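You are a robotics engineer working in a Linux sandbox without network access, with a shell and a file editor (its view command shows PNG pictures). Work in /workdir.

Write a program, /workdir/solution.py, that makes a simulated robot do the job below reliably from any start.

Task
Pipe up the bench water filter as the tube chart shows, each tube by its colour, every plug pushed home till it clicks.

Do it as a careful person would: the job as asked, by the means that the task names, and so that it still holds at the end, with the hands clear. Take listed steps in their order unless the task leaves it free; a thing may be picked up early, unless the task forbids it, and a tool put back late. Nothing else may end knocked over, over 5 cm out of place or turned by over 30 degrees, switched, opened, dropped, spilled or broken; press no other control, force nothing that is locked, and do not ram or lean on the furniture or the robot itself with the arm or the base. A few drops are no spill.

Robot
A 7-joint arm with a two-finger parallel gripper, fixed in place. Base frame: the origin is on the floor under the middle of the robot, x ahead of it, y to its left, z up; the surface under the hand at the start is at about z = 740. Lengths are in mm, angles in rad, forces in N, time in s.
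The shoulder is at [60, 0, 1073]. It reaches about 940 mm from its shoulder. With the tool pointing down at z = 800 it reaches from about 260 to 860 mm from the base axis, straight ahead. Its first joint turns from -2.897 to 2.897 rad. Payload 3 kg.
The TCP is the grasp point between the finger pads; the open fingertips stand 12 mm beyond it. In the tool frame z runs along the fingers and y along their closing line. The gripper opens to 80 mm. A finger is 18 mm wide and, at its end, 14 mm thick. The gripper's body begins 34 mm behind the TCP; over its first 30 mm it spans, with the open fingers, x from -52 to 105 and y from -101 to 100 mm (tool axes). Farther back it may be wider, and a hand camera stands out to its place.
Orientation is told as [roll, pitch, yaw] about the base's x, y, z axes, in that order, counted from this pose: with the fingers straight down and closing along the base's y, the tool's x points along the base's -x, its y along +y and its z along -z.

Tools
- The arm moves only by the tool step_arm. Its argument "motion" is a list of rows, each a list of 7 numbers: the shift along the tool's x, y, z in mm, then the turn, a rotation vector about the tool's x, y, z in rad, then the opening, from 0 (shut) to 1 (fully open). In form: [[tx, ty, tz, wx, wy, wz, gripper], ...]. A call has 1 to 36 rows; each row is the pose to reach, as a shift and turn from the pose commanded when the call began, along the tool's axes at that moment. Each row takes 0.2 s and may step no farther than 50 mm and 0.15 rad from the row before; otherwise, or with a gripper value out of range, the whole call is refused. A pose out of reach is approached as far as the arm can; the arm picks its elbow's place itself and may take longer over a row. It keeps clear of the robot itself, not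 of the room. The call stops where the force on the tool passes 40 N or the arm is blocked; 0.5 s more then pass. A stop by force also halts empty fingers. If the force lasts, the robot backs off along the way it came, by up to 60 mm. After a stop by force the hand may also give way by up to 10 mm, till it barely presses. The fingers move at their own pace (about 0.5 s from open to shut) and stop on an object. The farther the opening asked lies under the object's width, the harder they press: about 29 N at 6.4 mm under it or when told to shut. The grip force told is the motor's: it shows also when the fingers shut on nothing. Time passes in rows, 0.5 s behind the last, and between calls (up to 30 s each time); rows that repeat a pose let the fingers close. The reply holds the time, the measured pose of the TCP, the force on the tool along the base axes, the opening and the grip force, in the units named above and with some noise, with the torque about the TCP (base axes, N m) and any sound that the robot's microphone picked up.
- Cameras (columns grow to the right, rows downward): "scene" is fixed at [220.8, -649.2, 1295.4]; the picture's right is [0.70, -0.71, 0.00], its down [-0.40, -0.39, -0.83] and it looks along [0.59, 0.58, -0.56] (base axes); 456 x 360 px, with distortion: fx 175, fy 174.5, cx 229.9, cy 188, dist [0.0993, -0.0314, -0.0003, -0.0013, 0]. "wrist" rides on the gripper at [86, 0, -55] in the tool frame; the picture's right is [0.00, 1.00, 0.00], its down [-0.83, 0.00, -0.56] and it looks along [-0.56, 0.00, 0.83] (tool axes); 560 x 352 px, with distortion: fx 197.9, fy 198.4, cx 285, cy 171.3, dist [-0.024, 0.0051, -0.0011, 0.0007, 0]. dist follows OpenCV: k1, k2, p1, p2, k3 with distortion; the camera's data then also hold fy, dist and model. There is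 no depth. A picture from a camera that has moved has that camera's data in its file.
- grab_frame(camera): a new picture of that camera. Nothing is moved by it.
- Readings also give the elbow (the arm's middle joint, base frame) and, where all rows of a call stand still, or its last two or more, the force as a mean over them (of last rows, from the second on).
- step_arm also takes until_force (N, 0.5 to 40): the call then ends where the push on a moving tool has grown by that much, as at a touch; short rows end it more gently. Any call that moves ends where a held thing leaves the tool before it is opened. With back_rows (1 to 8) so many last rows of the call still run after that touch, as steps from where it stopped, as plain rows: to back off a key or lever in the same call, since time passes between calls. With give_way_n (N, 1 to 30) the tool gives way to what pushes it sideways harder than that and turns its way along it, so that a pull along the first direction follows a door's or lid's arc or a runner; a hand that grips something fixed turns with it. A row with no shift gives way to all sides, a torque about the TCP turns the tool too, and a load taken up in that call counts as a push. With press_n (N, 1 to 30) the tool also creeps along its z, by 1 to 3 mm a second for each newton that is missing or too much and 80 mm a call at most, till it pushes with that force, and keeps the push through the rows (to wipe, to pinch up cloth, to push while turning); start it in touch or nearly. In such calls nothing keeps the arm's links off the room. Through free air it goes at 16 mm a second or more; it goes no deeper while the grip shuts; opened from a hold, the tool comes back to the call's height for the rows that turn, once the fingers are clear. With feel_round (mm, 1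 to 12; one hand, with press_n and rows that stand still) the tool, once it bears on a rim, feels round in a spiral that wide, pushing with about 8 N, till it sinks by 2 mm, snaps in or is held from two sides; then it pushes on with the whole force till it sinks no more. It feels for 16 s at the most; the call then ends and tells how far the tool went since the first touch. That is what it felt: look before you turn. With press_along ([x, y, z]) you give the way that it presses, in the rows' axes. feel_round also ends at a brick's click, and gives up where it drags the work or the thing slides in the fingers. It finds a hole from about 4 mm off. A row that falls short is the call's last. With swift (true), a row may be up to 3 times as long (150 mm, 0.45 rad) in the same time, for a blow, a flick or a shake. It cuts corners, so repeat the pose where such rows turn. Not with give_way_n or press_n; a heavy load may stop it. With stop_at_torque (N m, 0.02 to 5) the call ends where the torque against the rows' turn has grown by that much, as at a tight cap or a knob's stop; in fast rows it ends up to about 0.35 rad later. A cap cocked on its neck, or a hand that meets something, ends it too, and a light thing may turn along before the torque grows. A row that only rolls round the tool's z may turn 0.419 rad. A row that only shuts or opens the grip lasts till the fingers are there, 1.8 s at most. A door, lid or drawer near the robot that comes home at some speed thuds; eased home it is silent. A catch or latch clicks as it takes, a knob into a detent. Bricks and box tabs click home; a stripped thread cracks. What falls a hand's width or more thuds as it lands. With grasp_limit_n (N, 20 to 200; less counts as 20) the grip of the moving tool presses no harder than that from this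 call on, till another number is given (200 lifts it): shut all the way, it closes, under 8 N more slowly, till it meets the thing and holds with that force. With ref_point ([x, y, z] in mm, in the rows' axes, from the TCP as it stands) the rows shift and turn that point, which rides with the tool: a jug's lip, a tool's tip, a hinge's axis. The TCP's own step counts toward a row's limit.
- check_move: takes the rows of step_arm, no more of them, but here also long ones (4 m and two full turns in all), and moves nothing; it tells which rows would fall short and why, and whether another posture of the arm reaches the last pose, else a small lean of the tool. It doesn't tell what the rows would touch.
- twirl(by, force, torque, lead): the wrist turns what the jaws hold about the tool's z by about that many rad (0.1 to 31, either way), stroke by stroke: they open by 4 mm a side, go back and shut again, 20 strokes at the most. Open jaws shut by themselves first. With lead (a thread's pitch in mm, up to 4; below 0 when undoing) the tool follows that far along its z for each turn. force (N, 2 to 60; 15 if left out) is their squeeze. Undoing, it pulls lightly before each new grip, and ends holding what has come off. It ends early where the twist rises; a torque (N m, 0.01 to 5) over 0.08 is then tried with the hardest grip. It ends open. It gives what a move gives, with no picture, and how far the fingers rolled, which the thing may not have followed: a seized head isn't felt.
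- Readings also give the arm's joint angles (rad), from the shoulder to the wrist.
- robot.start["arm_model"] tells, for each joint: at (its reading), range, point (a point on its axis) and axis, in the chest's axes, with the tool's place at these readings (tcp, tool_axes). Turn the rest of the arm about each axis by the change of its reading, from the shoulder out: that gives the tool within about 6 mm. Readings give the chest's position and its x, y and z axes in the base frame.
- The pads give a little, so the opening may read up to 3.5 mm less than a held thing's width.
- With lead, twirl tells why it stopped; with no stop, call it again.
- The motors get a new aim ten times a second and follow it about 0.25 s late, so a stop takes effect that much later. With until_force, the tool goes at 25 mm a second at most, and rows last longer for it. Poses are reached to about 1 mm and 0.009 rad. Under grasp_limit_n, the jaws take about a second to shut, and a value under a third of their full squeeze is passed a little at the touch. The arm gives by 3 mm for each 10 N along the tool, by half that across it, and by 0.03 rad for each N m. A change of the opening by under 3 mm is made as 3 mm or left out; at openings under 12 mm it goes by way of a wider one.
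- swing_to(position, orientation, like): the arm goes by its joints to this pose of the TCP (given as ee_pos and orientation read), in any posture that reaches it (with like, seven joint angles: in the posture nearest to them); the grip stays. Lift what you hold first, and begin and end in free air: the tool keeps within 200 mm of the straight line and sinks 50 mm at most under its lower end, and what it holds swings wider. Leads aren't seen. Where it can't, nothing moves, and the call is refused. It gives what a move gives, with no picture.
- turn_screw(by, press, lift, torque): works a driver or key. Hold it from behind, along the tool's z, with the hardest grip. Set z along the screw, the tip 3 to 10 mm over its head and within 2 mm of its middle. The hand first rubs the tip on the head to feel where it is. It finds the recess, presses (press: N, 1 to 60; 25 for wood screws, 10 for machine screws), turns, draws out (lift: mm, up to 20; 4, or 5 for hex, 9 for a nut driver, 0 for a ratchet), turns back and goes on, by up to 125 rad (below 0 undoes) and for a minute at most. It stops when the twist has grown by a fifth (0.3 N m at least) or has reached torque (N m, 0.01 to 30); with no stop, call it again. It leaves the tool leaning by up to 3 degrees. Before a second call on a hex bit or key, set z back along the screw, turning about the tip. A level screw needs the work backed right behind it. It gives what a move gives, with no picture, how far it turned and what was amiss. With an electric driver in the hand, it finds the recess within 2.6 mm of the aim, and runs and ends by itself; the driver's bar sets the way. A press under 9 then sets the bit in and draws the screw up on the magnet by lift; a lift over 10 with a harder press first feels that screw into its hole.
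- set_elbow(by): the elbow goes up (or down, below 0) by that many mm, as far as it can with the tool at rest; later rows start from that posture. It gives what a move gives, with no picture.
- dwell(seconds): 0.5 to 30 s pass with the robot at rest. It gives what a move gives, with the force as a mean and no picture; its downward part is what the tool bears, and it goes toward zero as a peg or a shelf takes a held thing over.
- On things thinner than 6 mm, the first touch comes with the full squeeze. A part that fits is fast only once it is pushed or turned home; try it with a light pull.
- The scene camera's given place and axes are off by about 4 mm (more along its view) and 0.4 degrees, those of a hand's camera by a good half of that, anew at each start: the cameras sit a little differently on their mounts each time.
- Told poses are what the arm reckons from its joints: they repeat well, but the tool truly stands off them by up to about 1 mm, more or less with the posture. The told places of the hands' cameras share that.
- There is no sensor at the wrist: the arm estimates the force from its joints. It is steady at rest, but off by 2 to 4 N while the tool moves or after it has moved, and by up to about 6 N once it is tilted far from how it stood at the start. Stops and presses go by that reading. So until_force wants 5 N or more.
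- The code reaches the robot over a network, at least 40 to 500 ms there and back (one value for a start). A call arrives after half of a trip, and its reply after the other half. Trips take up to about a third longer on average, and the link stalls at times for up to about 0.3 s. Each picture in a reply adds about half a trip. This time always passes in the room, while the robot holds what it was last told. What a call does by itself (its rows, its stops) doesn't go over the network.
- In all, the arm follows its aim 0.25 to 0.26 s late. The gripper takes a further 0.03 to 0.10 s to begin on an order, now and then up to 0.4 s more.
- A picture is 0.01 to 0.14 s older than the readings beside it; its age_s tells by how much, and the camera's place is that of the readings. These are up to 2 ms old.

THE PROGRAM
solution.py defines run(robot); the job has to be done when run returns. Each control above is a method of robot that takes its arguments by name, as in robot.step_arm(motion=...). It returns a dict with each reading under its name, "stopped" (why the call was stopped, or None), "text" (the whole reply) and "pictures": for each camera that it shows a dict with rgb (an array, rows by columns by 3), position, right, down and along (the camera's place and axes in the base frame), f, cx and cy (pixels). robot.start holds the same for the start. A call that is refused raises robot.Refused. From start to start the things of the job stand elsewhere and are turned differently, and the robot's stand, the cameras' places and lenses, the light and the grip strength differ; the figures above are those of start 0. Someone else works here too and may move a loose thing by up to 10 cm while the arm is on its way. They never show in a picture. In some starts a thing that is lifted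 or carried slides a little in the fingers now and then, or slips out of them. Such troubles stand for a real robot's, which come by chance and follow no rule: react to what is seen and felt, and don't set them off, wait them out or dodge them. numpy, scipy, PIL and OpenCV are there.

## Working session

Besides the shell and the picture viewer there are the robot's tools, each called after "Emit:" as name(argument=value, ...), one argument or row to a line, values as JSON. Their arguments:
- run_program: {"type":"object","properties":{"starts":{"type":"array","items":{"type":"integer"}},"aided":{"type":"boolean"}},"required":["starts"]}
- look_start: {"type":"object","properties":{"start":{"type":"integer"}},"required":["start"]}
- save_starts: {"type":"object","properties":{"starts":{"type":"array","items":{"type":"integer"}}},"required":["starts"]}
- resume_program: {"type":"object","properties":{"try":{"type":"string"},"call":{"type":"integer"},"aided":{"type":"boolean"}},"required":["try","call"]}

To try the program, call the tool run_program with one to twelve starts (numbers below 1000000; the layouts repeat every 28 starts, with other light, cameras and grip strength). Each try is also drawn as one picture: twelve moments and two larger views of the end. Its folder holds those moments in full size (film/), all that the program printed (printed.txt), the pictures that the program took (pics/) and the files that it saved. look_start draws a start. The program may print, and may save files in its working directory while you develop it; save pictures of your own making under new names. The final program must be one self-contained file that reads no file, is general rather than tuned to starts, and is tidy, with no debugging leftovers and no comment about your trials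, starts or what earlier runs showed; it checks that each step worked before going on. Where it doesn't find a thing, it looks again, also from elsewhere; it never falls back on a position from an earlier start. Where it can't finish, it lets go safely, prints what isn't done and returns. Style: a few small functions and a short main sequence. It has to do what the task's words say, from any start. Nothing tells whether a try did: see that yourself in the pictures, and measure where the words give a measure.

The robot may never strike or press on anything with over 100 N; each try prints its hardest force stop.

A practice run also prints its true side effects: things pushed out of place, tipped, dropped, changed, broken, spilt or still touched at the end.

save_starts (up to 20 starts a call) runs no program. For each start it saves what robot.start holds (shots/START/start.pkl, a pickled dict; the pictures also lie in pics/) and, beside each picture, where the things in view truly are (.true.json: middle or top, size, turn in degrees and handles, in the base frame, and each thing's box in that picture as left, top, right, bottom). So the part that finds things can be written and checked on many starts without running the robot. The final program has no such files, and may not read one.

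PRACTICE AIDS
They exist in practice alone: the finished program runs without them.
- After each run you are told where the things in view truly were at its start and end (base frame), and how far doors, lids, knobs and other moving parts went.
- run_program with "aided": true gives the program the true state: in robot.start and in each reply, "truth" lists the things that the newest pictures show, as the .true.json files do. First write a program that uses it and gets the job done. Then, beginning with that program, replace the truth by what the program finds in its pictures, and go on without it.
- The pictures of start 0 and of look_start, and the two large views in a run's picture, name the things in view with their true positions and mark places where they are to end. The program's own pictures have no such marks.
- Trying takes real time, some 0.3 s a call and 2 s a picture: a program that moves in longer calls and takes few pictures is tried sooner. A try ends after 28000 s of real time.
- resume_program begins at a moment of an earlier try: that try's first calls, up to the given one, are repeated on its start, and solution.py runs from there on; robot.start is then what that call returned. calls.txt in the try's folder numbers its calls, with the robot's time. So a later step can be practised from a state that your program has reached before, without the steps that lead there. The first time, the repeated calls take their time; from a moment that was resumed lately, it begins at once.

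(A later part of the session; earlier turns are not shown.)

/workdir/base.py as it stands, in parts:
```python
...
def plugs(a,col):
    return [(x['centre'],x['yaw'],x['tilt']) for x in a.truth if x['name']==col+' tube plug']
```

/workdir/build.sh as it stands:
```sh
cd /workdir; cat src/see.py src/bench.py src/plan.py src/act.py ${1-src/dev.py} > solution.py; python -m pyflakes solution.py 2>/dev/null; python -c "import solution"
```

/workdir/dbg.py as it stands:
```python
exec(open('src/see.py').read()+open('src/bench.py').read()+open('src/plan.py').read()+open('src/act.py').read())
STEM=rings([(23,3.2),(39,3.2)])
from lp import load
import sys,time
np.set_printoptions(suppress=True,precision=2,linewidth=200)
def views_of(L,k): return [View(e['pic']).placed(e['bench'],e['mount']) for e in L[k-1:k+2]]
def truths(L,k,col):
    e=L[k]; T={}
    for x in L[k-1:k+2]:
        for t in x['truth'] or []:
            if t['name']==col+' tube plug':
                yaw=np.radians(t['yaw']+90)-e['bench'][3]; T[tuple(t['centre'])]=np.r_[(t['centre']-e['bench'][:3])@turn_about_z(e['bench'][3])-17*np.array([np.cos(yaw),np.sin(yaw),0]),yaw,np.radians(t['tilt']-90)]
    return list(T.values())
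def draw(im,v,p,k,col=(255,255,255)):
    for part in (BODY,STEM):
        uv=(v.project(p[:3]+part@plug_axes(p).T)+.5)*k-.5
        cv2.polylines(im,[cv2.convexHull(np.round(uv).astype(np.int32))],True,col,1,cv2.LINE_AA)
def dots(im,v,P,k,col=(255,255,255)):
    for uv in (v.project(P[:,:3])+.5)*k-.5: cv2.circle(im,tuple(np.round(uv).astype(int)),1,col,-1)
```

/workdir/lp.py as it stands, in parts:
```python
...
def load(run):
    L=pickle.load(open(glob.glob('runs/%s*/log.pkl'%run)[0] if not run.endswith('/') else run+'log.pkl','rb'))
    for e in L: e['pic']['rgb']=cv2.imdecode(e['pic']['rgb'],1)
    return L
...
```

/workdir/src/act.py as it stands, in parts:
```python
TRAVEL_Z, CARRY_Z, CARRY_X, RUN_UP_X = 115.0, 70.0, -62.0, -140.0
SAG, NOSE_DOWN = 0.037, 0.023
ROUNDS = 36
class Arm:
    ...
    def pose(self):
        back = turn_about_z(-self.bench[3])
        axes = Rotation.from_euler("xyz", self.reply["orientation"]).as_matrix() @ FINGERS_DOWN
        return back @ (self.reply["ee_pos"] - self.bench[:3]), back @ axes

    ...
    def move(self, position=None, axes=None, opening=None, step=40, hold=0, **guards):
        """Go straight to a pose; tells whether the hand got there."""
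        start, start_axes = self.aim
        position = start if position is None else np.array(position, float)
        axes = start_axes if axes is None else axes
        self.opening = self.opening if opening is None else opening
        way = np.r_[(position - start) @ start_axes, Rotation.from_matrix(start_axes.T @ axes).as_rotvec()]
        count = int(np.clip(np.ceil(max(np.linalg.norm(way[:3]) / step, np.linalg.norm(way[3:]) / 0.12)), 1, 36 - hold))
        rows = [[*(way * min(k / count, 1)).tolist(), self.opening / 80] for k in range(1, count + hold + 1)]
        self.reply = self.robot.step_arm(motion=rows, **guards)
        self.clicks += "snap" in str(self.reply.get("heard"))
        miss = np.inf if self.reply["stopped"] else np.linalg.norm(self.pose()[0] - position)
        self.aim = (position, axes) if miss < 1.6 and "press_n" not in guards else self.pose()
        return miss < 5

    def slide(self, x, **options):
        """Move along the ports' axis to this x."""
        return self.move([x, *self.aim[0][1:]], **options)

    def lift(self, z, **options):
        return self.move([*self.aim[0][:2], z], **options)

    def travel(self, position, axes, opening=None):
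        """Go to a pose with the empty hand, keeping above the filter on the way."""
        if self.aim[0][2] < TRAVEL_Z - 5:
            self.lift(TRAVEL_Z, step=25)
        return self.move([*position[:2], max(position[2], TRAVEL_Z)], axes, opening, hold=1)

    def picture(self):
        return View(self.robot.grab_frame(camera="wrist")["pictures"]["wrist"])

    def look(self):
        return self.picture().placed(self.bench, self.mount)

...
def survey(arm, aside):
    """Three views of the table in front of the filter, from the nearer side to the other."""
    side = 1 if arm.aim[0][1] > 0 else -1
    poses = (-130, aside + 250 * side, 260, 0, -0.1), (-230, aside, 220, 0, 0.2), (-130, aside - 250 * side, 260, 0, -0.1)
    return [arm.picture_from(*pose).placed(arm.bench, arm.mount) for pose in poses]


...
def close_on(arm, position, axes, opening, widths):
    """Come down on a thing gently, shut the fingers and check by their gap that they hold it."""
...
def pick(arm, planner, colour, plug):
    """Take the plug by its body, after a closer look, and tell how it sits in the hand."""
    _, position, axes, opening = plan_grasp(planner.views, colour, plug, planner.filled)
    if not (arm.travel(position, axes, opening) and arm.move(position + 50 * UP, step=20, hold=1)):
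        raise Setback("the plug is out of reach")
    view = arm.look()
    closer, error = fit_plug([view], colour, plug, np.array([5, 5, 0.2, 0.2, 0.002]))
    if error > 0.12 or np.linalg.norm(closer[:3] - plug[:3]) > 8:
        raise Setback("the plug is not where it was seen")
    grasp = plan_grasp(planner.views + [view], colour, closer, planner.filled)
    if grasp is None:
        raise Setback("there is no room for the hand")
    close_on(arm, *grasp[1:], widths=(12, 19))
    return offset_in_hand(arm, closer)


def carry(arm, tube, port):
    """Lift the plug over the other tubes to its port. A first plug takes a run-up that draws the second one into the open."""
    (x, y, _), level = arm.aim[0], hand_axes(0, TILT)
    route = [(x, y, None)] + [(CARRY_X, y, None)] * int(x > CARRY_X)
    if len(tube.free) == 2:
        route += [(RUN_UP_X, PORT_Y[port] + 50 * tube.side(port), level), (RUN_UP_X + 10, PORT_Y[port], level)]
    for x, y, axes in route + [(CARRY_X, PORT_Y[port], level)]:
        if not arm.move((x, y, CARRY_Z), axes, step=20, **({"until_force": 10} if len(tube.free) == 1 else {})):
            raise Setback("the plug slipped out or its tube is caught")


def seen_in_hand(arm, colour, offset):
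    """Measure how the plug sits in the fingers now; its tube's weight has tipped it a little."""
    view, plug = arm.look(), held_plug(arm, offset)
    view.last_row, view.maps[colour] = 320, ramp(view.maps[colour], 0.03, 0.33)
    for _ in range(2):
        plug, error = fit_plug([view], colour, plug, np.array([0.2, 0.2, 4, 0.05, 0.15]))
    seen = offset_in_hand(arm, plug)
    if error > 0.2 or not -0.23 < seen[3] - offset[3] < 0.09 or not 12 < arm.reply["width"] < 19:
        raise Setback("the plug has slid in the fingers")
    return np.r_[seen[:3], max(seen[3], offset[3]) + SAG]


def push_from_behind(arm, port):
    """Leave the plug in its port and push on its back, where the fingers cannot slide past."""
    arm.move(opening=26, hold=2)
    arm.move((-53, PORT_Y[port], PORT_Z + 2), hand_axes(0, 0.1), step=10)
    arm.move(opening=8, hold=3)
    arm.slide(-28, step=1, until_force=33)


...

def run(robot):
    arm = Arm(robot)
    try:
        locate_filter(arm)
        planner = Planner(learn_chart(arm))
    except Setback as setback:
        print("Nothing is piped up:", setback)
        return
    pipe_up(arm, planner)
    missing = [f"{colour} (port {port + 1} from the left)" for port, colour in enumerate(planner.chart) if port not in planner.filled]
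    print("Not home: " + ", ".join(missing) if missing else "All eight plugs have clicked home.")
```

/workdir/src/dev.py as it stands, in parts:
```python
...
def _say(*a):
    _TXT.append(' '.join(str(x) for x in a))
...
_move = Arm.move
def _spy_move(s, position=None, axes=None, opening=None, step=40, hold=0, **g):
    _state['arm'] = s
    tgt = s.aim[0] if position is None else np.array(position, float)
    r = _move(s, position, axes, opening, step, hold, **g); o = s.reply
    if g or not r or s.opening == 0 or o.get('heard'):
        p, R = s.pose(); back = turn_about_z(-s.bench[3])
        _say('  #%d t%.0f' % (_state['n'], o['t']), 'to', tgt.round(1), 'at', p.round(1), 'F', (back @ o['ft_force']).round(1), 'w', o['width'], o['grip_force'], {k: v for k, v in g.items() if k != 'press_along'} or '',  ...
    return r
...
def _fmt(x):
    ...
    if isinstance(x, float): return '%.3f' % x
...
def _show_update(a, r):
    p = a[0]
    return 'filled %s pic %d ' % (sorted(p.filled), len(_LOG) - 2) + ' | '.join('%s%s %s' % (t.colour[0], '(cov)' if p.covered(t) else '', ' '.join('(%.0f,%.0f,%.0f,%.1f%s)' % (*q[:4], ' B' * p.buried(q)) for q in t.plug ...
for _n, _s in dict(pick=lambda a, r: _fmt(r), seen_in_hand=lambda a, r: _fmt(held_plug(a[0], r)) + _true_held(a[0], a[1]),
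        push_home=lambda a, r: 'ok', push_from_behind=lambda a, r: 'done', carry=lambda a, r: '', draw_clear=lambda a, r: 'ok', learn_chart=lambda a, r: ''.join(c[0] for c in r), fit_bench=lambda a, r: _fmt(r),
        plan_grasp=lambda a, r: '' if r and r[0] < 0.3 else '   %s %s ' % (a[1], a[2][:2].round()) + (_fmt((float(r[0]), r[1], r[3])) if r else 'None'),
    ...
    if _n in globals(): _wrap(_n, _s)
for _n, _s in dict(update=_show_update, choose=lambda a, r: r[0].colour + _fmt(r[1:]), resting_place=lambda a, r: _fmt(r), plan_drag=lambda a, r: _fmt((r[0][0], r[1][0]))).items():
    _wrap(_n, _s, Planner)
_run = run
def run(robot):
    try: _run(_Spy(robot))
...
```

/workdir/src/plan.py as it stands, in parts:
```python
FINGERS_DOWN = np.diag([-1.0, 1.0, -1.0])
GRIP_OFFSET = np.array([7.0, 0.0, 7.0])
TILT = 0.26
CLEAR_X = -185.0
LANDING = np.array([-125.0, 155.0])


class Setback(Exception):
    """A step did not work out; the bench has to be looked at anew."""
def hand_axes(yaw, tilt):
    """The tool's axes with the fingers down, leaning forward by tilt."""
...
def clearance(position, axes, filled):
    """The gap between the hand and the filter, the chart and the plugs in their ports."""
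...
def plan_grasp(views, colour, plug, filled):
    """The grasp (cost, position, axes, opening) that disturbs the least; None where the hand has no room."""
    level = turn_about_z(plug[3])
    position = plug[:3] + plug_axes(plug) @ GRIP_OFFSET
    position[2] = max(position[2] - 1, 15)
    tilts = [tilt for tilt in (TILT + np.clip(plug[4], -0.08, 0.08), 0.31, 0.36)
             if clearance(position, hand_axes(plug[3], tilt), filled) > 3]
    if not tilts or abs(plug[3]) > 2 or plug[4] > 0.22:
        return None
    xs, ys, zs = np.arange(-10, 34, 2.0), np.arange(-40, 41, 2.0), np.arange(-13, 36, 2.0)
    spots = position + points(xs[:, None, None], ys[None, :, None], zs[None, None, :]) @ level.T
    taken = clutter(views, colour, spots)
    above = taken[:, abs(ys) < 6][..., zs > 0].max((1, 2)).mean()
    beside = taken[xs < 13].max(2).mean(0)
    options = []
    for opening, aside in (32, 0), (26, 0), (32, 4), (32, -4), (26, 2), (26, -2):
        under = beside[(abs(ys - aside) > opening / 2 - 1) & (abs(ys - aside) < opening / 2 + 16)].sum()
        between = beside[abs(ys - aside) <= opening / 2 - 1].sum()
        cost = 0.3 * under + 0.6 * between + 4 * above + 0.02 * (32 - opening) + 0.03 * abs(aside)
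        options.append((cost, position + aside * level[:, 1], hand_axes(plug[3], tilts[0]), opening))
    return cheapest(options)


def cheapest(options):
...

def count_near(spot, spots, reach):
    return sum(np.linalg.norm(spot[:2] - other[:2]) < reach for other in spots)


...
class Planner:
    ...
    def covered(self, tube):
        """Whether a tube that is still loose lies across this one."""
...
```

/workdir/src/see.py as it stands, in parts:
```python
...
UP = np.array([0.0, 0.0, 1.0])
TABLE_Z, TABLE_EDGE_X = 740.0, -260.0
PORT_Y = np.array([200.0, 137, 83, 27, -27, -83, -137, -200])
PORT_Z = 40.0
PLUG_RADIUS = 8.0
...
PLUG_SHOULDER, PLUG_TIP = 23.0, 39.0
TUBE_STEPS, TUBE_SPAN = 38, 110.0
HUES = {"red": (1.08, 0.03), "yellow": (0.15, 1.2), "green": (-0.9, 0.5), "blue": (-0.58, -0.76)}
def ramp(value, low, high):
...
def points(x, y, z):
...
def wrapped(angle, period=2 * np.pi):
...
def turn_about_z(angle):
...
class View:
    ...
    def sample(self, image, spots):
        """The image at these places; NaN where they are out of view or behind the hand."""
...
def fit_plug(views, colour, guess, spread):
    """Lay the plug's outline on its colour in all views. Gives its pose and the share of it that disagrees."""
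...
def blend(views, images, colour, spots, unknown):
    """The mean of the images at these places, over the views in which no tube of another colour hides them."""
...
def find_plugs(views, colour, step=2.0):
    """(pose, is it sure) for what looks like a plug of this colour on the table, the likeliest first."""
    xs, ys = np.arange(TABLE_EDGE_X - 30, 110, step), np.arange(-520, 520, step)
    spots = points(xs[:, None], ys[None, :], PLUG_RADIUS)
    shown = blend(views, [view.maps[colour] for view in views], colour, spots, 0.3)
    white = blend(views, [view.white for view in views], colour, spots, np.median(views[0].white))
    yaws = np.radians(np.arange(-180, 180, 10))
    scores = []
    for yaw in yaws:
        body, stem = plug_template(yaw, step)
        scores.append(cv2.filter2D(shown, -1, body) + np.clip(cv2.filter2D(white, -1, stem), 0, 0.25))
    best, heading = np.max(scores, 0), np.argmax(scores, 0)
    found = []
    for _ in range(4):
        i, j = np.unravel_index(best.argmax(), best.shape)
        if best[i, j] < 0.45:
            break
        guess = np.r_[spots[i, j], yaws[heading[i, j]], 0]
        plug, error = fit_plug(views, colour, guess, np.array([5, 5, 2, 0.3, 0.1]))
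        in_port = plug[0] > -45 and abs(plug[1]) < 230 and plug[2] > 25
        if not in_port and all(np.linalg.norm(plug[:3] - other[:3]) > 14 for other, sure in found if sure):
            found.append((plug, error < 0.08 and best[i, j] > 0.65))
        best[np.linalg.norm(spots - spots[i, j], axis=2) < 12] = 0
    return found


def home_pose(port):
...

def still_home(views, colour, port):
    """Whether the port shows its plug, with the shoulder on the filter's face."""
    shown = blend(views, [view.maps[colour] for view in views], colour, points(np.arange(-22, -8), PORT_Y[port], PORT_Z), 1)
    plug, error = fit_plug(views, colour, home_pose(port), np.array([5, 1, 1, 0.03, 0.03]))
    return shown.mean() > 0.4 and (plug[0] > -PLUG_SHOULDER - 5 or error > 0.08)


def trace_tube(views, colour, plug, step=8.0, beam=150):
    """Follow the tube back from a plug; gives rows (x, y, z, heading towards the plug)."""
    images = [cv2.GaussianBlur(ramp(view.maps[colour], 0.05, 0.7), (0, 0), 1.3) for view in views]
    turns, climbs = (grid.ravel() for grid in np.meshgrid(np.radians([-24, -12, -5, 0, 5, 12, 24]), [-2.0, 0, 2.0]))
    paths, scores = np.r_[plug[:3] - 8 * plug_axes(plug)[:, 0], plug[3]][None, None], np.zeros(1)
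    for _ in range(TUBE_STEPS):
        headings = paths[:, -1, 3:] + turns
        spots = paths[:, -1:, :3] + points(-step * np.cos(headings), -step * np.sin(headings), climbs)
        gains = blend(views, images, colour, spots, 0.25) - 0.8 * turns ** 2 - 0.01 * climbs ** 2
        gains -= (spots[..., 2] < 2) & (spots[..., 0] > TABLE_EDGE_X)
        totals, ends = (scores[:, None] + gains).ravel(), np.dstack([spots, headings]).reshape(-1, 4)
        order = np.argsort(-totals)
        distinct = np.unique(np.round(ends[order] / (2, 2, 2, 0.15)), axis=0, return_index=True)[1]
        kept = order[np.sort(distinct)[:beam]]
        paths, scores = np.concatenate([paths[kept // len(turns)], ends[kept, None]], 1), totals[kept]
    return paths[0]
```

View /workdir/tmp/a.png

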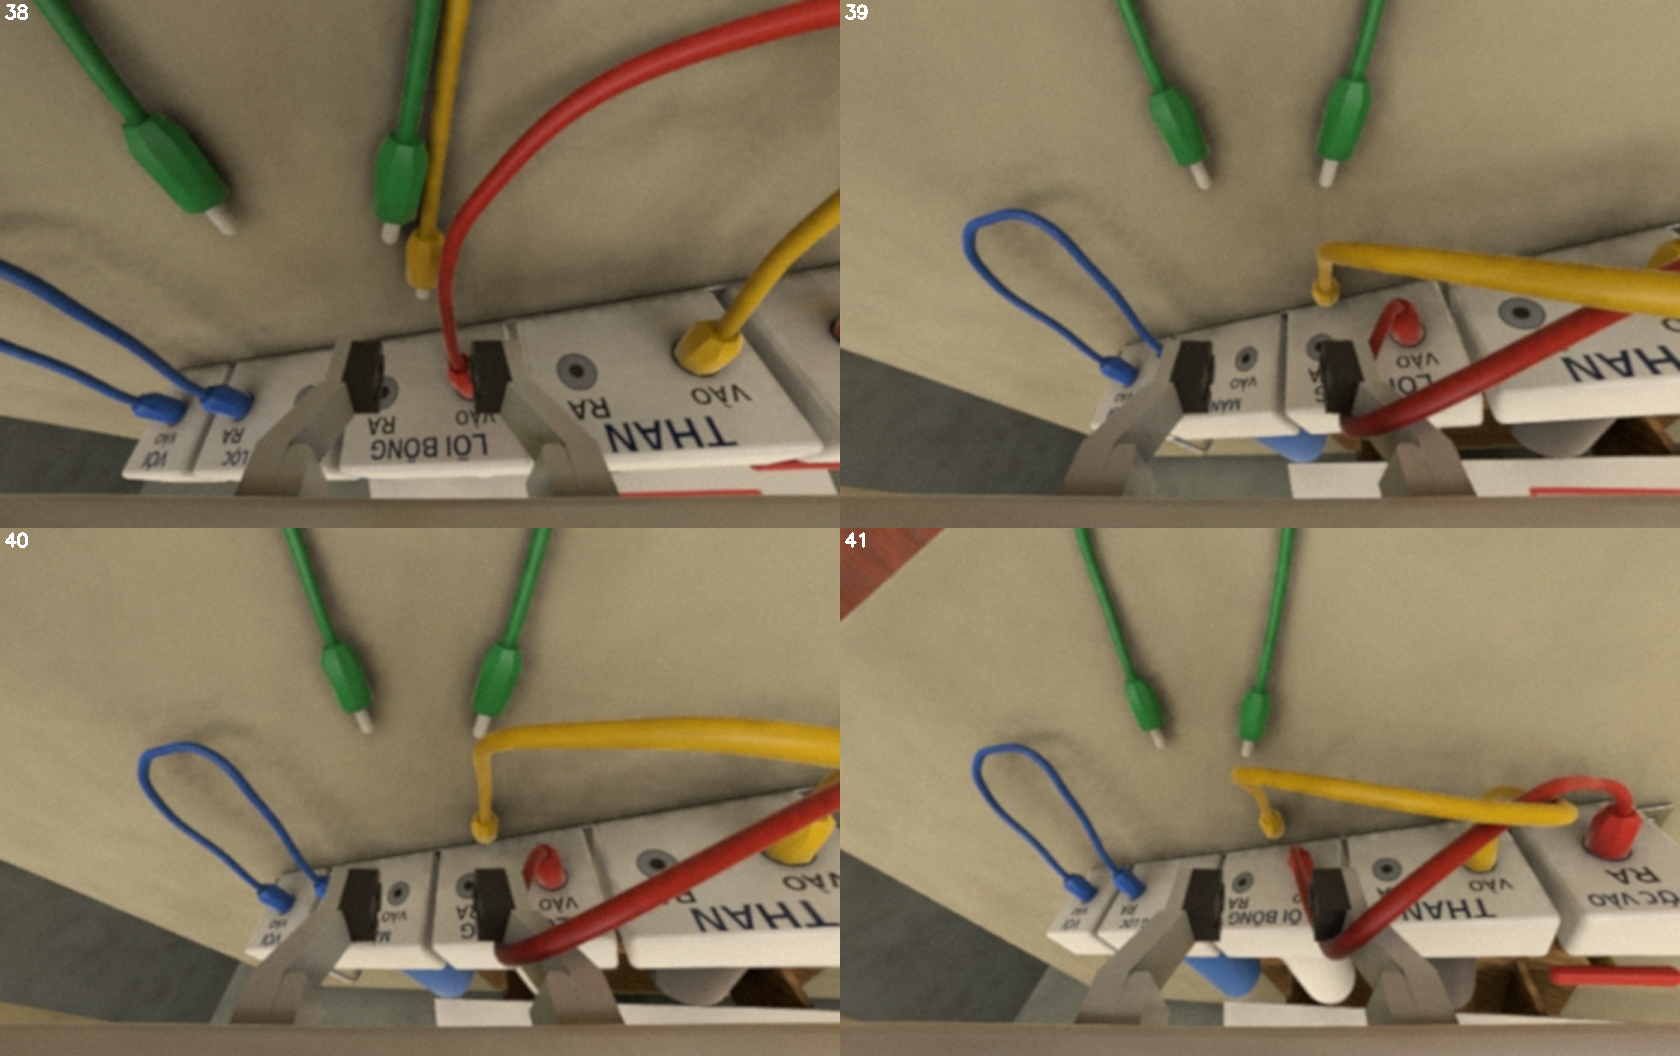

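View /workdir/tmp/m.png

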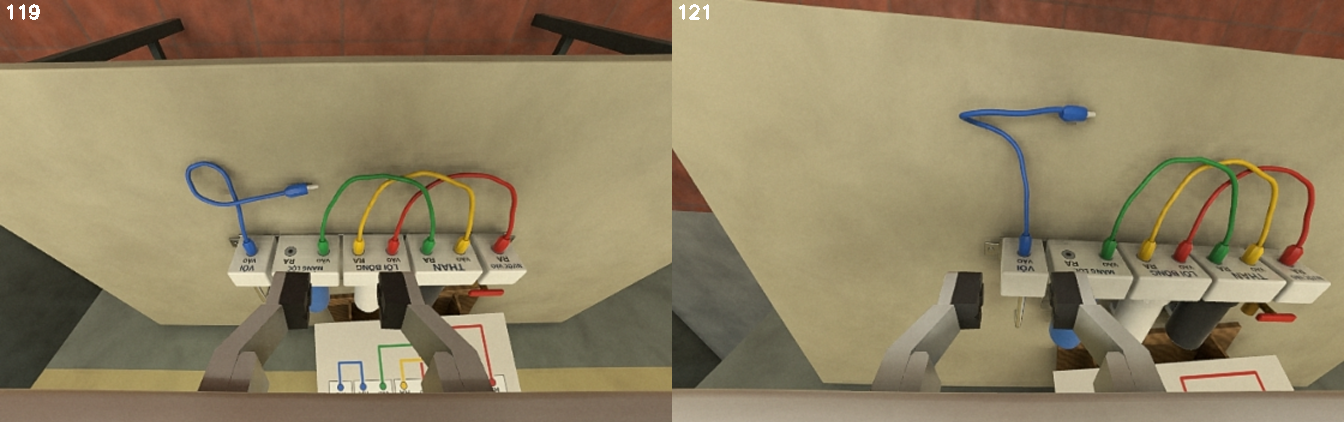

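```bash
cd /workdir && python - <<'E'
s=open('src/see.py').read()
a=s.index('def still_home'); b=s.index('def trace_tube')
s=s[:a]+'''def plug_in_port(views, colour, port):
    """How far the plug that stands in a port is short of home; None if the port shows none."""
    shown = blend(views, [view.maps[colour] for view in views], colour, points(np.arange(-30, -14), PORT_Y[port], PORT_Z), 0.5)
    if shown.mean() < 0.45:
        return None
    plug, _ = fit_plug(views, colour, home_pose(port), np.array([5, 1, 1, 0.03, 0.03]))
    return -PLUG_SHOULDER - plug[0]


'''+s[b:]
open('src/see.py','w').write(s)

s=open('src/plan.py').read()
s=s.replace('''GRIP_OFFSET = np.array([7.0, 0.0, 7.0])''','''GRIP_OFFSET = np.array([6.0, 0.0, 7.0])''')
s=s.replace('''CLEAR_X = -185.0
LANDING = np.array([-125.0, 155.0])
''','''BERTH_X, CLEAR_X = -135.0, -180.0
SHIFT_Z, DRAG_Z = 110.0, 32.0
''')
s=s.replace("cost = 0.3 * under + 0.6 * between + 4 * above","cost = 0.3 * under + 1.2 * between + 5 * above")
s=s[:s.index('def count_near')]+'''def lay_out(chart):
    """(colour, ports in the order of plugging, berth) for the tubes, from the middle of the filter outwards.

    A tube is a spring: with its inner plug home, it lays the other one beyond the loops that are there already.
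    Its berth is the y at which its inner plug can wait without being in the way of the tubes before it.
    """
    pairs = [[port for port, name in enumerate(chart) if name == colour] for colour in HUES]
    taken, order = {1: -np.inf, -1: -np.inf}, []
    for pair in sorted(pairs, key=lambda pair: abs(PORT_Y[pair].mean())):
        side = 1 if PORT_Y[pair].mean() > 0 else -1
        ports = pair[::-side]
        inner, outer = side * PORT_Y[ports]
        berth = max(taken[side] + 60, inner + 55)
        taken = {side: max(berth + TUBE_SPAN, outer), -side: max(taken[-side], -inner)}
        order.append((chart[pair[0]], ports, side * berth))
    return order


class Tube:
    """What the views show of one tube: its loose plugs, the inner one first, and its course from a loose end on."""

    def __init__(self, views, colour, ports, berth, filled):
        self.colour, self.ports, self.berth = colour, ports, berth
        self.side = np.sign(PORT_Y[ports[1]] - PORT_Y[ports[0]])
        self.free = [port for port in ports if port not in filled]
        self.whole = len(self.free) == 2
        found = find_plugs(views, colour) if self.free else []
        self.plugs = [plug for plug, sure in found if sure][:len(self.free)]
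        left = turn_about_z(np.angle(sum(np.exp(1j * plug[3]) for plug in self.plugs)))[:, 1]
        self.plugs.sort(key=lambda plug: self.side * plug[:3] @ left)
        starts = self.plugs + [home_pose(port) for port in ports if port in filled] + [plug for plug, _ in found]
        self.path = trace_tube(views, colour, starts[0]) if starts else None
        if not self.plugs and not self.whole:
            self.path = self.path[::-1] + (0, 0, 0, np.pi)

    def outline(self):
        """Spots (x, y) along the tube and its plugs."""
        ends = [self.path[k, :2] + reach * turn_about_z(self.path[k, 3])[:2, 0]
                for k, sign in ((0, 1), (-1, -1)) for reach in sign * np.array([12, 24, 36])]
        return np.vstack([self.path[:, :2], ends])

    def distance(self, spot):
        return np.linalg.norm(self.outline() - spot[:2], axis=1).min()

    def reaches_into(self, ys, front):
        """Whether some part lies ahead of x = front and between, or close to, these two y."""
        x, y = self.outline().T
        return ((x > front) & (y > min(ys) - 30) & (y < max(ys) + 30)).any()

    def encloses(self, spot):
        """Whether the tube is piped up and its loop lies round or over a spot."""
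        loop = np.vstack([[0, self.path[0, 1]], self.path[:, :2], [0, self.path[-1, 1]]]).astype(np.float32)
        return not self.free and cv2.pointPolygonTest(loop, (float(spot[0]), float(spot[1])), True) > -10


class Planner:
    """Keeps the state of the job and decides, from the latest views, what to do next."""

    def __init__(self, chart):
        self.chart, self.order = chart, lay_out(chart)
        self.filled, self.misses, self.moves = set(), [], Counter()
        self.views, self.tubes = [], []

    def update(self, views):
        self.views = views
        gaps = {port: plug_in_port(views, self.chart[port], port) for port in self.filled}
        self.filled = {port for port, gap in gaps.items() if gap is not None and gap < 5}
        self.tubes = [Tube(views, *entry, self.filled) for entry in self.order]

    def others(self, tube):
        return [other for other in self.tubes if other is not tube and other.path is not None]

    def missed(self, spot):
        return sum(np.linalg.norm(spot[:2] - miss[:2]) < 10 for miss in self.misses)

    def buried(self, plug):
        return any(tube.encloses(plug[:3] + PLUG_SHOULDER * turn_about_z(plug[3])[:, 0]) for tube in self.tubes)

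    def lies_on(self, upper, lower):
        """Whether one tube crosses over another: its colour breaks the other's course."""
        def hides(front, back):
            spots = np.linspace(back.path[:-1, :3], back.path[1:, :3], 4)
            shown = np.array([view.sample(view.maps[front.colour], spots) for view in self.views])
            return (np.nansum(shown, 0) / np.maximum(np.isfinite(shown).sum(0), 2)).max()

        return hides(upper, lower) > max(0.2, hides(lower, upper))

    def plug_to_take(self, tube):
        """The tube's next plug, if it is free to be taken and its partner will come to lie in the open."""
        if len(tube.plugs) < len(tube.free):
            return None
        plug, partner = tube.plugs[0], tube.plugs[-1]
        if tube.whole:
            aside = tube.side * (partner[1] - PORT_Y[tube.ports[0]])
            badly_placed = aside < 125 or aside - partner[0] < 240 or abs(plug[3] + partner[3]) > 1.8
            if self.buried(plug) or self.buried(partner) or (badly_placed and self.moves[tube.colour] < 2):
                return None
        elif self.buried(plug) and any(self.lies_on(other, tube) for other in self.others(tube) if not other.free):
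            return None
        grasp = plan_grasp(self.views, tube.colour, plug, self.filled)
        return plug if grasp and grasp[0] + 0.7 * self.missed(plug) < 1.2 + 0.2 * self.moves[tube.colour] else None

    def in_the_way(self, tube, ys, front):
        """The loose tube that has to be moved before this one is lifted and brought between two y; or None."""
        for other in self.others(tube):
            later = other.whole and self.tubes.index(other) > self.tubes.index(tube)
            if later and self.moves[other.colour] < 2 and (self.lies_on(other, tube) or other.reaches_into(ys, front)):
                if not self.lies_on(tube, other) or self.moves[tube.colour]:
                    return self.before_berthing(other)
        return None

    def before_berthing(self, tube):
        return self.in_the_way(tube, (tube.berth, tube.berth + tube.side * TUBE_SPAN), -np.inf) or tube

    def choose(self, tube):
        """(tube, plug): the plug to connect next, or None with a tube that has to be moved first."""
        if tube.path is None:
            raise Setback(f"the {tube.colour} tube is not in sight")
        plug = self.plug_to_take(tube)
        if tube.whole:
            other = self.in_the_way(tube, PORT_Y[tube.ports], CLEAR_X)
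            if other or plug is None:
                return other or self.before_berthing(tube), None
        elif plug is None:
            return self.in_the_way(tube, tube.path[[0, 5], 1], CLEAR_X) or tube, None
        return tube, plug

    def resting_place(self, tube):
        """A pose (x, y, yaw) for the tube's next plug at which it stays put; a little different each time."""
        change = (0, 1, -1)[self.moves[tube.colour] % 3]
        if tube.whole:
            return np.array([BERTH_X, tube.berth + 25 * change * tube.side, 0])
        side = np.sign(PORT_Y[tube.ports].mean() - PORT_Y[tube.free[0]]) * -1
        bend = np.array([-130, PORT_Y[tube.ports].sum() - PORT_Y[tube.free[0]] + 20 * side, 0])
        yaw = side * (0.9 + 0.2 * change)
        return bend + turn_about_z(yaw) @ (107, 90 * side, yaw)

    def hold_on_tube(self, tube, best, reach):
        """The index along the tube, within reach of the best, at which the hand takes it most freely, and its pose there."""
        shown = blend(self.views, [view.maps[tube.colour] for view in self.views], tube.colour, tube.path[:, :3], 0)
        options = []
        for k in range(max(best - reach, 2), best + reach + 1):
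            x, y, z, heading = tube.path[k]
            position = np.array([x, y, z + 2 if x < TABLE_EDGE_X - 35 else max(z + 4, 13.5)])
            gap = min([other.distance(position) for other in self.others(tube)] + [50])
            cost = 0.15 * abs(k - best) + 3 * ramp(gap, 35, 10) + self.missed(position)
            for tilt in 0, 0.25:
                axes = hand_axes(wrapped(heading, np.pi), tilt)
                if shown[k] > 0.5 and clearance(position, axes, self.filled) > 5:
                    options.append((cost + tilt, k, position, axes))
        if not options:
            raise Setback(f"the {tube.colour} tube cannot be taken")
        return cheapest(options)[1:]

    def plan_shift(self, tube):
        """Where to take a tube, where to lay that spot down, the turn between the two, and the height on the way."""
        path, rest = tube.path, self.resting_place(tube)
        if not tube.whole:
            k, position, axes = self.hold_on_tube(tube, 3, 10)
            goal = rest - 8 * (k + 1) * turn_about_z(rest[2])[:, 0]
            return position, axes, goal[:2], np.clip(wrapped(rest[2] - path[k, 3]), -1.2, 1.2), max(DRAG_Z, position[2])
        _, position, axes = self.hold_on_tube(tube, TUBE_STEPS // 2, 14)
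        middle = (path[0] + path[-1])[:3] / 2
        turn = np.clip(-np.arctan2(*(middle - path[TUBE_STEPS // 2, :3])[1::-1]), -1.3, 1.3)
        pinned = any(self.lies_on(other, tube) or other.encloses(middle) for other in self.others(tube) if not other.whole)
        rest = (CLEAR_X, rest[1] + 30 * tube.side) if pinned else rest[:2]
        goal = np.add(rest, (-8, tube.side * TUBE_SPAN / 2)) + (turn_about_z(turn) @ (position - middle))[:2]
        return position, axes, goal, turn, DRAG_Z if pinned else SHIFT_Z
'''
s=s.replace("side = np.sign(PORT_Y[tube.ports].mean() - PORT_Y[tube.free[0]]) * -1","side = np.sign(PORT_Y[tube.free[0]] - PORT_Y[tube.ports].mean())")
open('src/plan.py','w').write(s)

s=open('src/act.py').read()
s=s.replace('''        miss = np.inf if self.reply["stopped"] else np.linalg.norm(self.pose()[0] - position)
        self.aim = (position, axes) if miss < 1.6 and "press_n" not in guards else self.pose()
        return miss < 5
''','''        there = not self.reply["stopped"] and np.linalg.norm(self.pose()[0] - position) < 4
        pressing = not self.reply["stopped"] and np.linalg.norm(self.reply["ft_force"]) > 10
        self.aim = (position, axes) if (there or pressing) and "press_n" not in guards else self.pose()
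        return there
''')
a=s.index('def carry('); b=s.index('def seen_in_hand')
s=s[:a]+'''def carry(arm, tube):
    """Lift the plug over the other tubes to its port. A first plug takes a run-up that keeps the second one in the open."""
    (x, y, _), port_y, level = arm.aim[0], PORT_Y[tube.free[0]], hand_axes(0, TILT)
    route = [(x, y, None)] + [(CARRY_X, y, None)] * int(x > CARRY_X) + [(RUN_UP_X, port_y, level)] * tube.whole
    for x, y, axes in route + [(CARRY_X, port_y, level)]:
        if not arm.move((x, y, CARRY_Z), axes, step=20, until_force=None if tube.whole else 10):
            raise Setback("the plug slipped out or its tube is caught")


'''+s[b:]
s=s.replace("self.robot.step_arm(motion=rows, **guards)","self.robot.step_arm(motion=rows, **{name: value for name, value in guards.items() if value})")
a=s.index('def push_from_behind'); b=s.index('def run(')
s=s[:a]+'''def push_from_behind(arm, port, gap):
    """Straddle the tube of a plug that stands short of home and push on the plug's back, harder each time, till it clicks."""
    clicks = arm.clicks
    arm.move((-47 - gap, PORT_Y[port], PORT_Z + 2), hand_axes(0, 0.1), step=5, until_force=8)
    arm.move(opening=8, hold=3)
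    for step, force in (1, 30), (2, 36), (3, 38), (4, 38):
        arm.slide(-26, step=step, until_force=force)
        if arm.clicks > clicks:
            return
        arm.slide(arm.pose()[0][0] - 4)
    raise Setback("the plug did not click")


def push_home(arm, offset, port):
    """Line the held plug up with the port, feel it in and push till it clicks."""
    tilt = np.clip(-offset[3] - NOSE_DOWN, 0.1, 0.45)
    axes, pitch, clicks = hand_axes(0, tilt), offset[3] + tilt, arm.clicks
    mouth = (0, PORT_Y[port], PORT_Z) - axes @ offset[:3] - PLUG_TIP * np.array([np.cos(pitch), 0, np.sin(pitch)])
    arm.move(mouth - (8, 0, 0), axes, step=10, until_force=8)
    arm.slide(mouth[0] + 9, step=2, until_force=8)
    if arm.pose()[0][0] < mouth[0] + 4:
        arm.move(hold=3, press_n=10, feel_round=5, press_along=axes[0].tolist())
    if arm.clicks == clicks and arm.pose()[0][0] > mouth[0] + 3:
        arm.move([mouth[0] + 22, *(arm.pose()[0] + UP)[1:]], step=1, until_force=25)
    if arm.clicks == clicks:
        depth = arm.pose()[0][0] - mouth[0]
        if depth < 8:
            raise Setback("the plug did not go in")
        arm.move(arm.pose()[0], opening=26, hold=2)
        push_from_behind(arm, port, 8)


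def let_go(arm):
    """Ease off, open and rise. A tube that has caught on a finger is given slack till it drops off."""
    arm.move(arm.pose()[0], opening=30, hold=2)
    for _ in range(5):
        if arm.lift(TRAVEL_Z, step=10, until_force=8):
            return
        pull = turn_about_z(-arm.bench[3]) @ arm.reply["ft_force"] * (1, 1, 0)
        x, y, z = arm.aim[0] + 25 * pull / (np.linalg.norm(pull) + 1)
        arm.move((min(x, CARRY_X), y, max(z - 15, CARRY_Z)), opening=55, step=10, until_force=8)


def put_down(arm, place):
    """Lay the plug in the fingers on the table at (x, y, yaw)."""
    arm.slide(min(arm.aim[0][0], CARRY_X), step=10, until_force=15)
    arm.lift(CARRY_Z, step=15, until_force=10)
    arm.move([*place[:2], CARRY_Z], hand_axes(place[2], TILT), step=15, until_force=10)
    arm.lift(17, step=5, until_force=6)


def connect(arm, planner, tube, plug):
    """Bring a plug home in its port. If that fails it is laid down in the open, to be taken anew."""
    planner.misses.append(plug)
    offset = pick(arm, planner, tube.colour, plug)
    planner.misses.pop()
    try:
        carry(arm, tube)
        push_home(arm, seen_in_hand(arm, tube.colour, offset), tube.free[0])
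    except Setback:
        if arm.opening == 0 and arm.reply["width"] > 3:
            put_down(arm, planner.resting_place(tube))
        raise


def shift(arm, planner, tube):
    """Take the tube itself and lay it in the open: lifted over loose tubes, or drawn out from under a loop."""
    position, axes, goal, turn, height = planner.plan_shift(tube)
    yaw = np.arctan2(-axes[0, 1], axes[1, 1])
    if abs(yaw + turn) > 2:
        axes = turn_about_z(np.pi) @ axes
    planner.misses.append(position)
    arm.travel(position, axes, 26)
    close_on(arm, position, axes, 26, widths=(2, 9))
    planner.moves[tube.colour] += 1
    route = [(*position[:2], axes), (min(position[0], goal[0]), position[1], axes), (*goal, turn_about_z(turn) @ axes)]
    arrived = all(arm.move((x, y, height), axes, step=15, until_force=10) for x, y, axes in route)
    if arm.reply["width"] > 2:
        arm.lift(14, step=10, until_force=6)
    if not arrived:
        raise Setback("the tube slipped out or is caught")


def next_step(arm, planner):
    """Connect the next plug, or clear the way for it."""
    tube = next(tube for tube in planner.tubes if tube.free)
    port = tube.free[0]
    gap = plug_in_port(planner.views, tube.colour, port)
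    if gap is not None:
        arm.travel((-47 - gap, PORT_Y[port], PORT_Z), hand_axes(0, 0.1), 26)
        push_from_behind(arm, port, gap)
    else:
        tube, plug = planner.choose(tube)
        if plug is None:
            return shift(arm, planner, tube)
        connect(arm, planner, tube, plug)
    planner.filled.add(port)
    planner.moves.clear()
    planner.misses.clear()


def pipe_up(arm, planner):
    """Look, do the next step and look again, till all plugs are seen to be home."""
    setbacks = 0
    for _ in range(ROUNDS):
        planner.update(survey(arm, (0, 50, -50)[setbacks % 3]))
        if len(planner.filled) == len(PORT_Y):
            return
        try:
            next_step(arm, planner)
            setbacks = 0
        except Setback as setback:
            print("Looking again:", setback)
            setbacks += 1
        if arm.aim[0][2] < TRAVEL_Z - 5:
            let_go(arm)


'''+s[b:]
s=s.replace('''    view = arm.look()
    closer, error = fit_plug([view], colour, plug,''','''    view = arm.look()
    closer, error = fit_plug([view], colour, plug,''')
open('src/act.py','w').write(s)

s=open('src/see.py').read()
s=s.replace('''        in_port = plug[0]''','''        if plug[2] < PLUG_RADIUS + 1.2 and -0.05 < plug[4] < 0.1:
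            plug[4] = 0
        in_port = plug[0]''')
open('src/see.py','w').write(s)

s=open('src/dev.py').read()
s=s.replace("'(cov)' if p.covered(t) else ''","'(under %s)' % ''.join(o.colour[0] for o in p.others(t) if p.lies_on(o, t)) if t.path is not None and any(p.lies_on(o, t) for o in p.others(t)) else ''")
s=s.replace("draw_clear=lambda","shift=lambda").replace("resting_place=lambda a, r: _fmt(r), plan_drag=lambda a, r: _fmt((r[0][0], r[1][0]))","plan_shift=lambda a, r: _fmt((r[0], r[2], float(r[3]), r[4]))")
s=s.replace("if g or not r or","if any(g.values()) or not r or").replace("'' if r or g else","'' if r or any(g.values()) else")
s=s.replace("    r = _move(s, position","    if s.opening == 0 and s.aim[0][2] > 100 and tgt[2] < 20: s.picture()\n    r = _move(s, position")
s=s.replace("_run = run\n","_print = print\ndef print(*a):\n    if not str(a[0]).startswith('Looking'): _print(*a, '| setbacks', sum(l.startswith('Looking') for l in _TXT), 'shifts', sum(l.startswith('plan_shift') for l in _TXT), 'behind', sum(l.startswith('push_from') for l in _TXT))\n    else: _say(*a)\n_run = run\n")
open('src/dev.py','w').write(s)
E
sh build.sh; cat > t15.py <<'E'
exec(open('dbg.py').read())
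ch=[n for c in 'rygrygbb' for n in HUES if n[0]==c]; print(lay_out(ch))
for run,k,f in (('017_start0',8,[]),('017_start1',8,[]),('017_start2',8,[]),('017_start3',8,[]),('012_start2',16,[2]),('012_start2',28,[2,5]),('012_start2',64,[2,5,6,7,1,4]),('017_start1',119,[0,1,2,3,4,5,7])):
    L=load('runs/%s/'%run); P=Planner(ch); P.filled=set(f); t0=time.time()
    P.update(views_of(L,k)); t=next(t for t in P.tubes if t.free); t,plug=P.choose(t)
    print(k,P.filled,[(t.colour[0],[q[:2].round() for q in t.plugs],[o.colour[0] for o in P.others(t) if P.lies_on(o,t)]) for t in P.tubes if t.free],t.colour,plug)
    r=P.plan_shift(t); print('    shift',r[0],r[2:],round(time.time()-t0,1))
E
python t15.py | sed 's/array//g; s/np.float64//g'
```

```text
[('green', [2, 5], (28.0)), ('yellow', [4, 1], (143.0)), ('red', [3, 0], (313.0)), ('blue', [6, 7], (-192.0))]
8 set() [('g', [([-121.,   72.]), ([-156.,  -32.])], []), ('y', [([-65., 119.]), ([-67., 229.])], ['r']), ('r', [([-136.,  190.]), ([-157.,  290.])], []), ('b', [([-153., -208.]), ([-118., -312.])], [])] green None
    shift [-259.13   64.18   13.5 ] (([-259.34,  -27.  ]), (0.35598035676925865), 110.0) 2.6
8 set() [('g', [([-94., -69.]), ([-120., -129.])], []), ('y', [([ -78., -103.]), ([-94.,  25.])], ['g']), ('r', [([-152.,   82.]), ([-200.,  181.])], []), ('b', [([ -63., -237.]), ([-118., -332.])], [])] red None
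    shift [-292.54   72.21   13.5 ] (([-262.4,  368. ]), (-0.4760098555168621), 110.0) 2.4
8 set() [('g', [([-131.,  -41.]), ([-106., -148.])], []), ('y', [([-94.,  30.]), ([-64., 136.])], ['r']), ('r', [([-145.,   93.]), ([-154.,  193.])], []), ('b', [([ -92., -215.]), ([ -88., -324.])], [])] red None
    shift [-278.1   127.25   13.5 ] (([-262.38,  368.  ]), (-0.12366778546009749), 110.0) 2.4
8 set() [('g', [([-96., -39.]), ([ -82., -148.])], []), ('y', [([-67.,  36.]), ([-102.,  141.])], ['r']), ('r', [([-163.,   97.]), ([-127.,  212.])], []), ('b', [([-111., -200.]), ([-133., -308.])], [])] red None
    shift [-270.19  189.43   13.5 ] (([-262.14,  368.  ]), (0.27078287855617766), 110.0) 2.5
16 {2} [('g', [([-131.,  -69.])], []), ('y', [([-94.,  30.]), ([-64., 135.])], ['g', 'r']), ('r', [([-145.,   92.]), ([-154.,  192.])], ['g']), ('b', [([ -91., -215.]), ([ -87., -325.])], [])] green [-130.6   -69.22    8.2    -0.93    0.  ]
    shift [-149.78  -43.6    13.5 ] (([-153.88,  -51.69]), (0.028319321226260463), 32.0) 2.6
28 {2, 5} [('y', [([-94.,  30.]), ([-64., 136.])], ['g', 'r']), ('r', [([-145.,   93.]), ([-154.,  192.])], []), ('b', [([ -91., -215.]), ([ -87., -325.])], [])] red None
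    shift [-278.59  125.95   13.5 ] (([-262.41,  368.  ]), (-0.12938297990445116), 110.0) 2.0
64 {1, 2, 4, 5, 6, 7} [('r', [([-92.,  59.]), ([-149.,  181.])], ['g'])] red None
    shift [-233.44   64.18   13.5 ] (([-302.89,  398.  ]), (-0.45851431896440326), 32.0) 1.2
119 {0, 1, 2, 3, 4, 5, 7} [('b', [([-107., -125.])], [])] blue [-107.3  -125.32   13.33    1.7    -0.03]
    shift [-107.22 -228.39   35.6 ] (([-198.63, -121.71]), (-0.3326742118827837), (35.599997408936176)) 1.2
```

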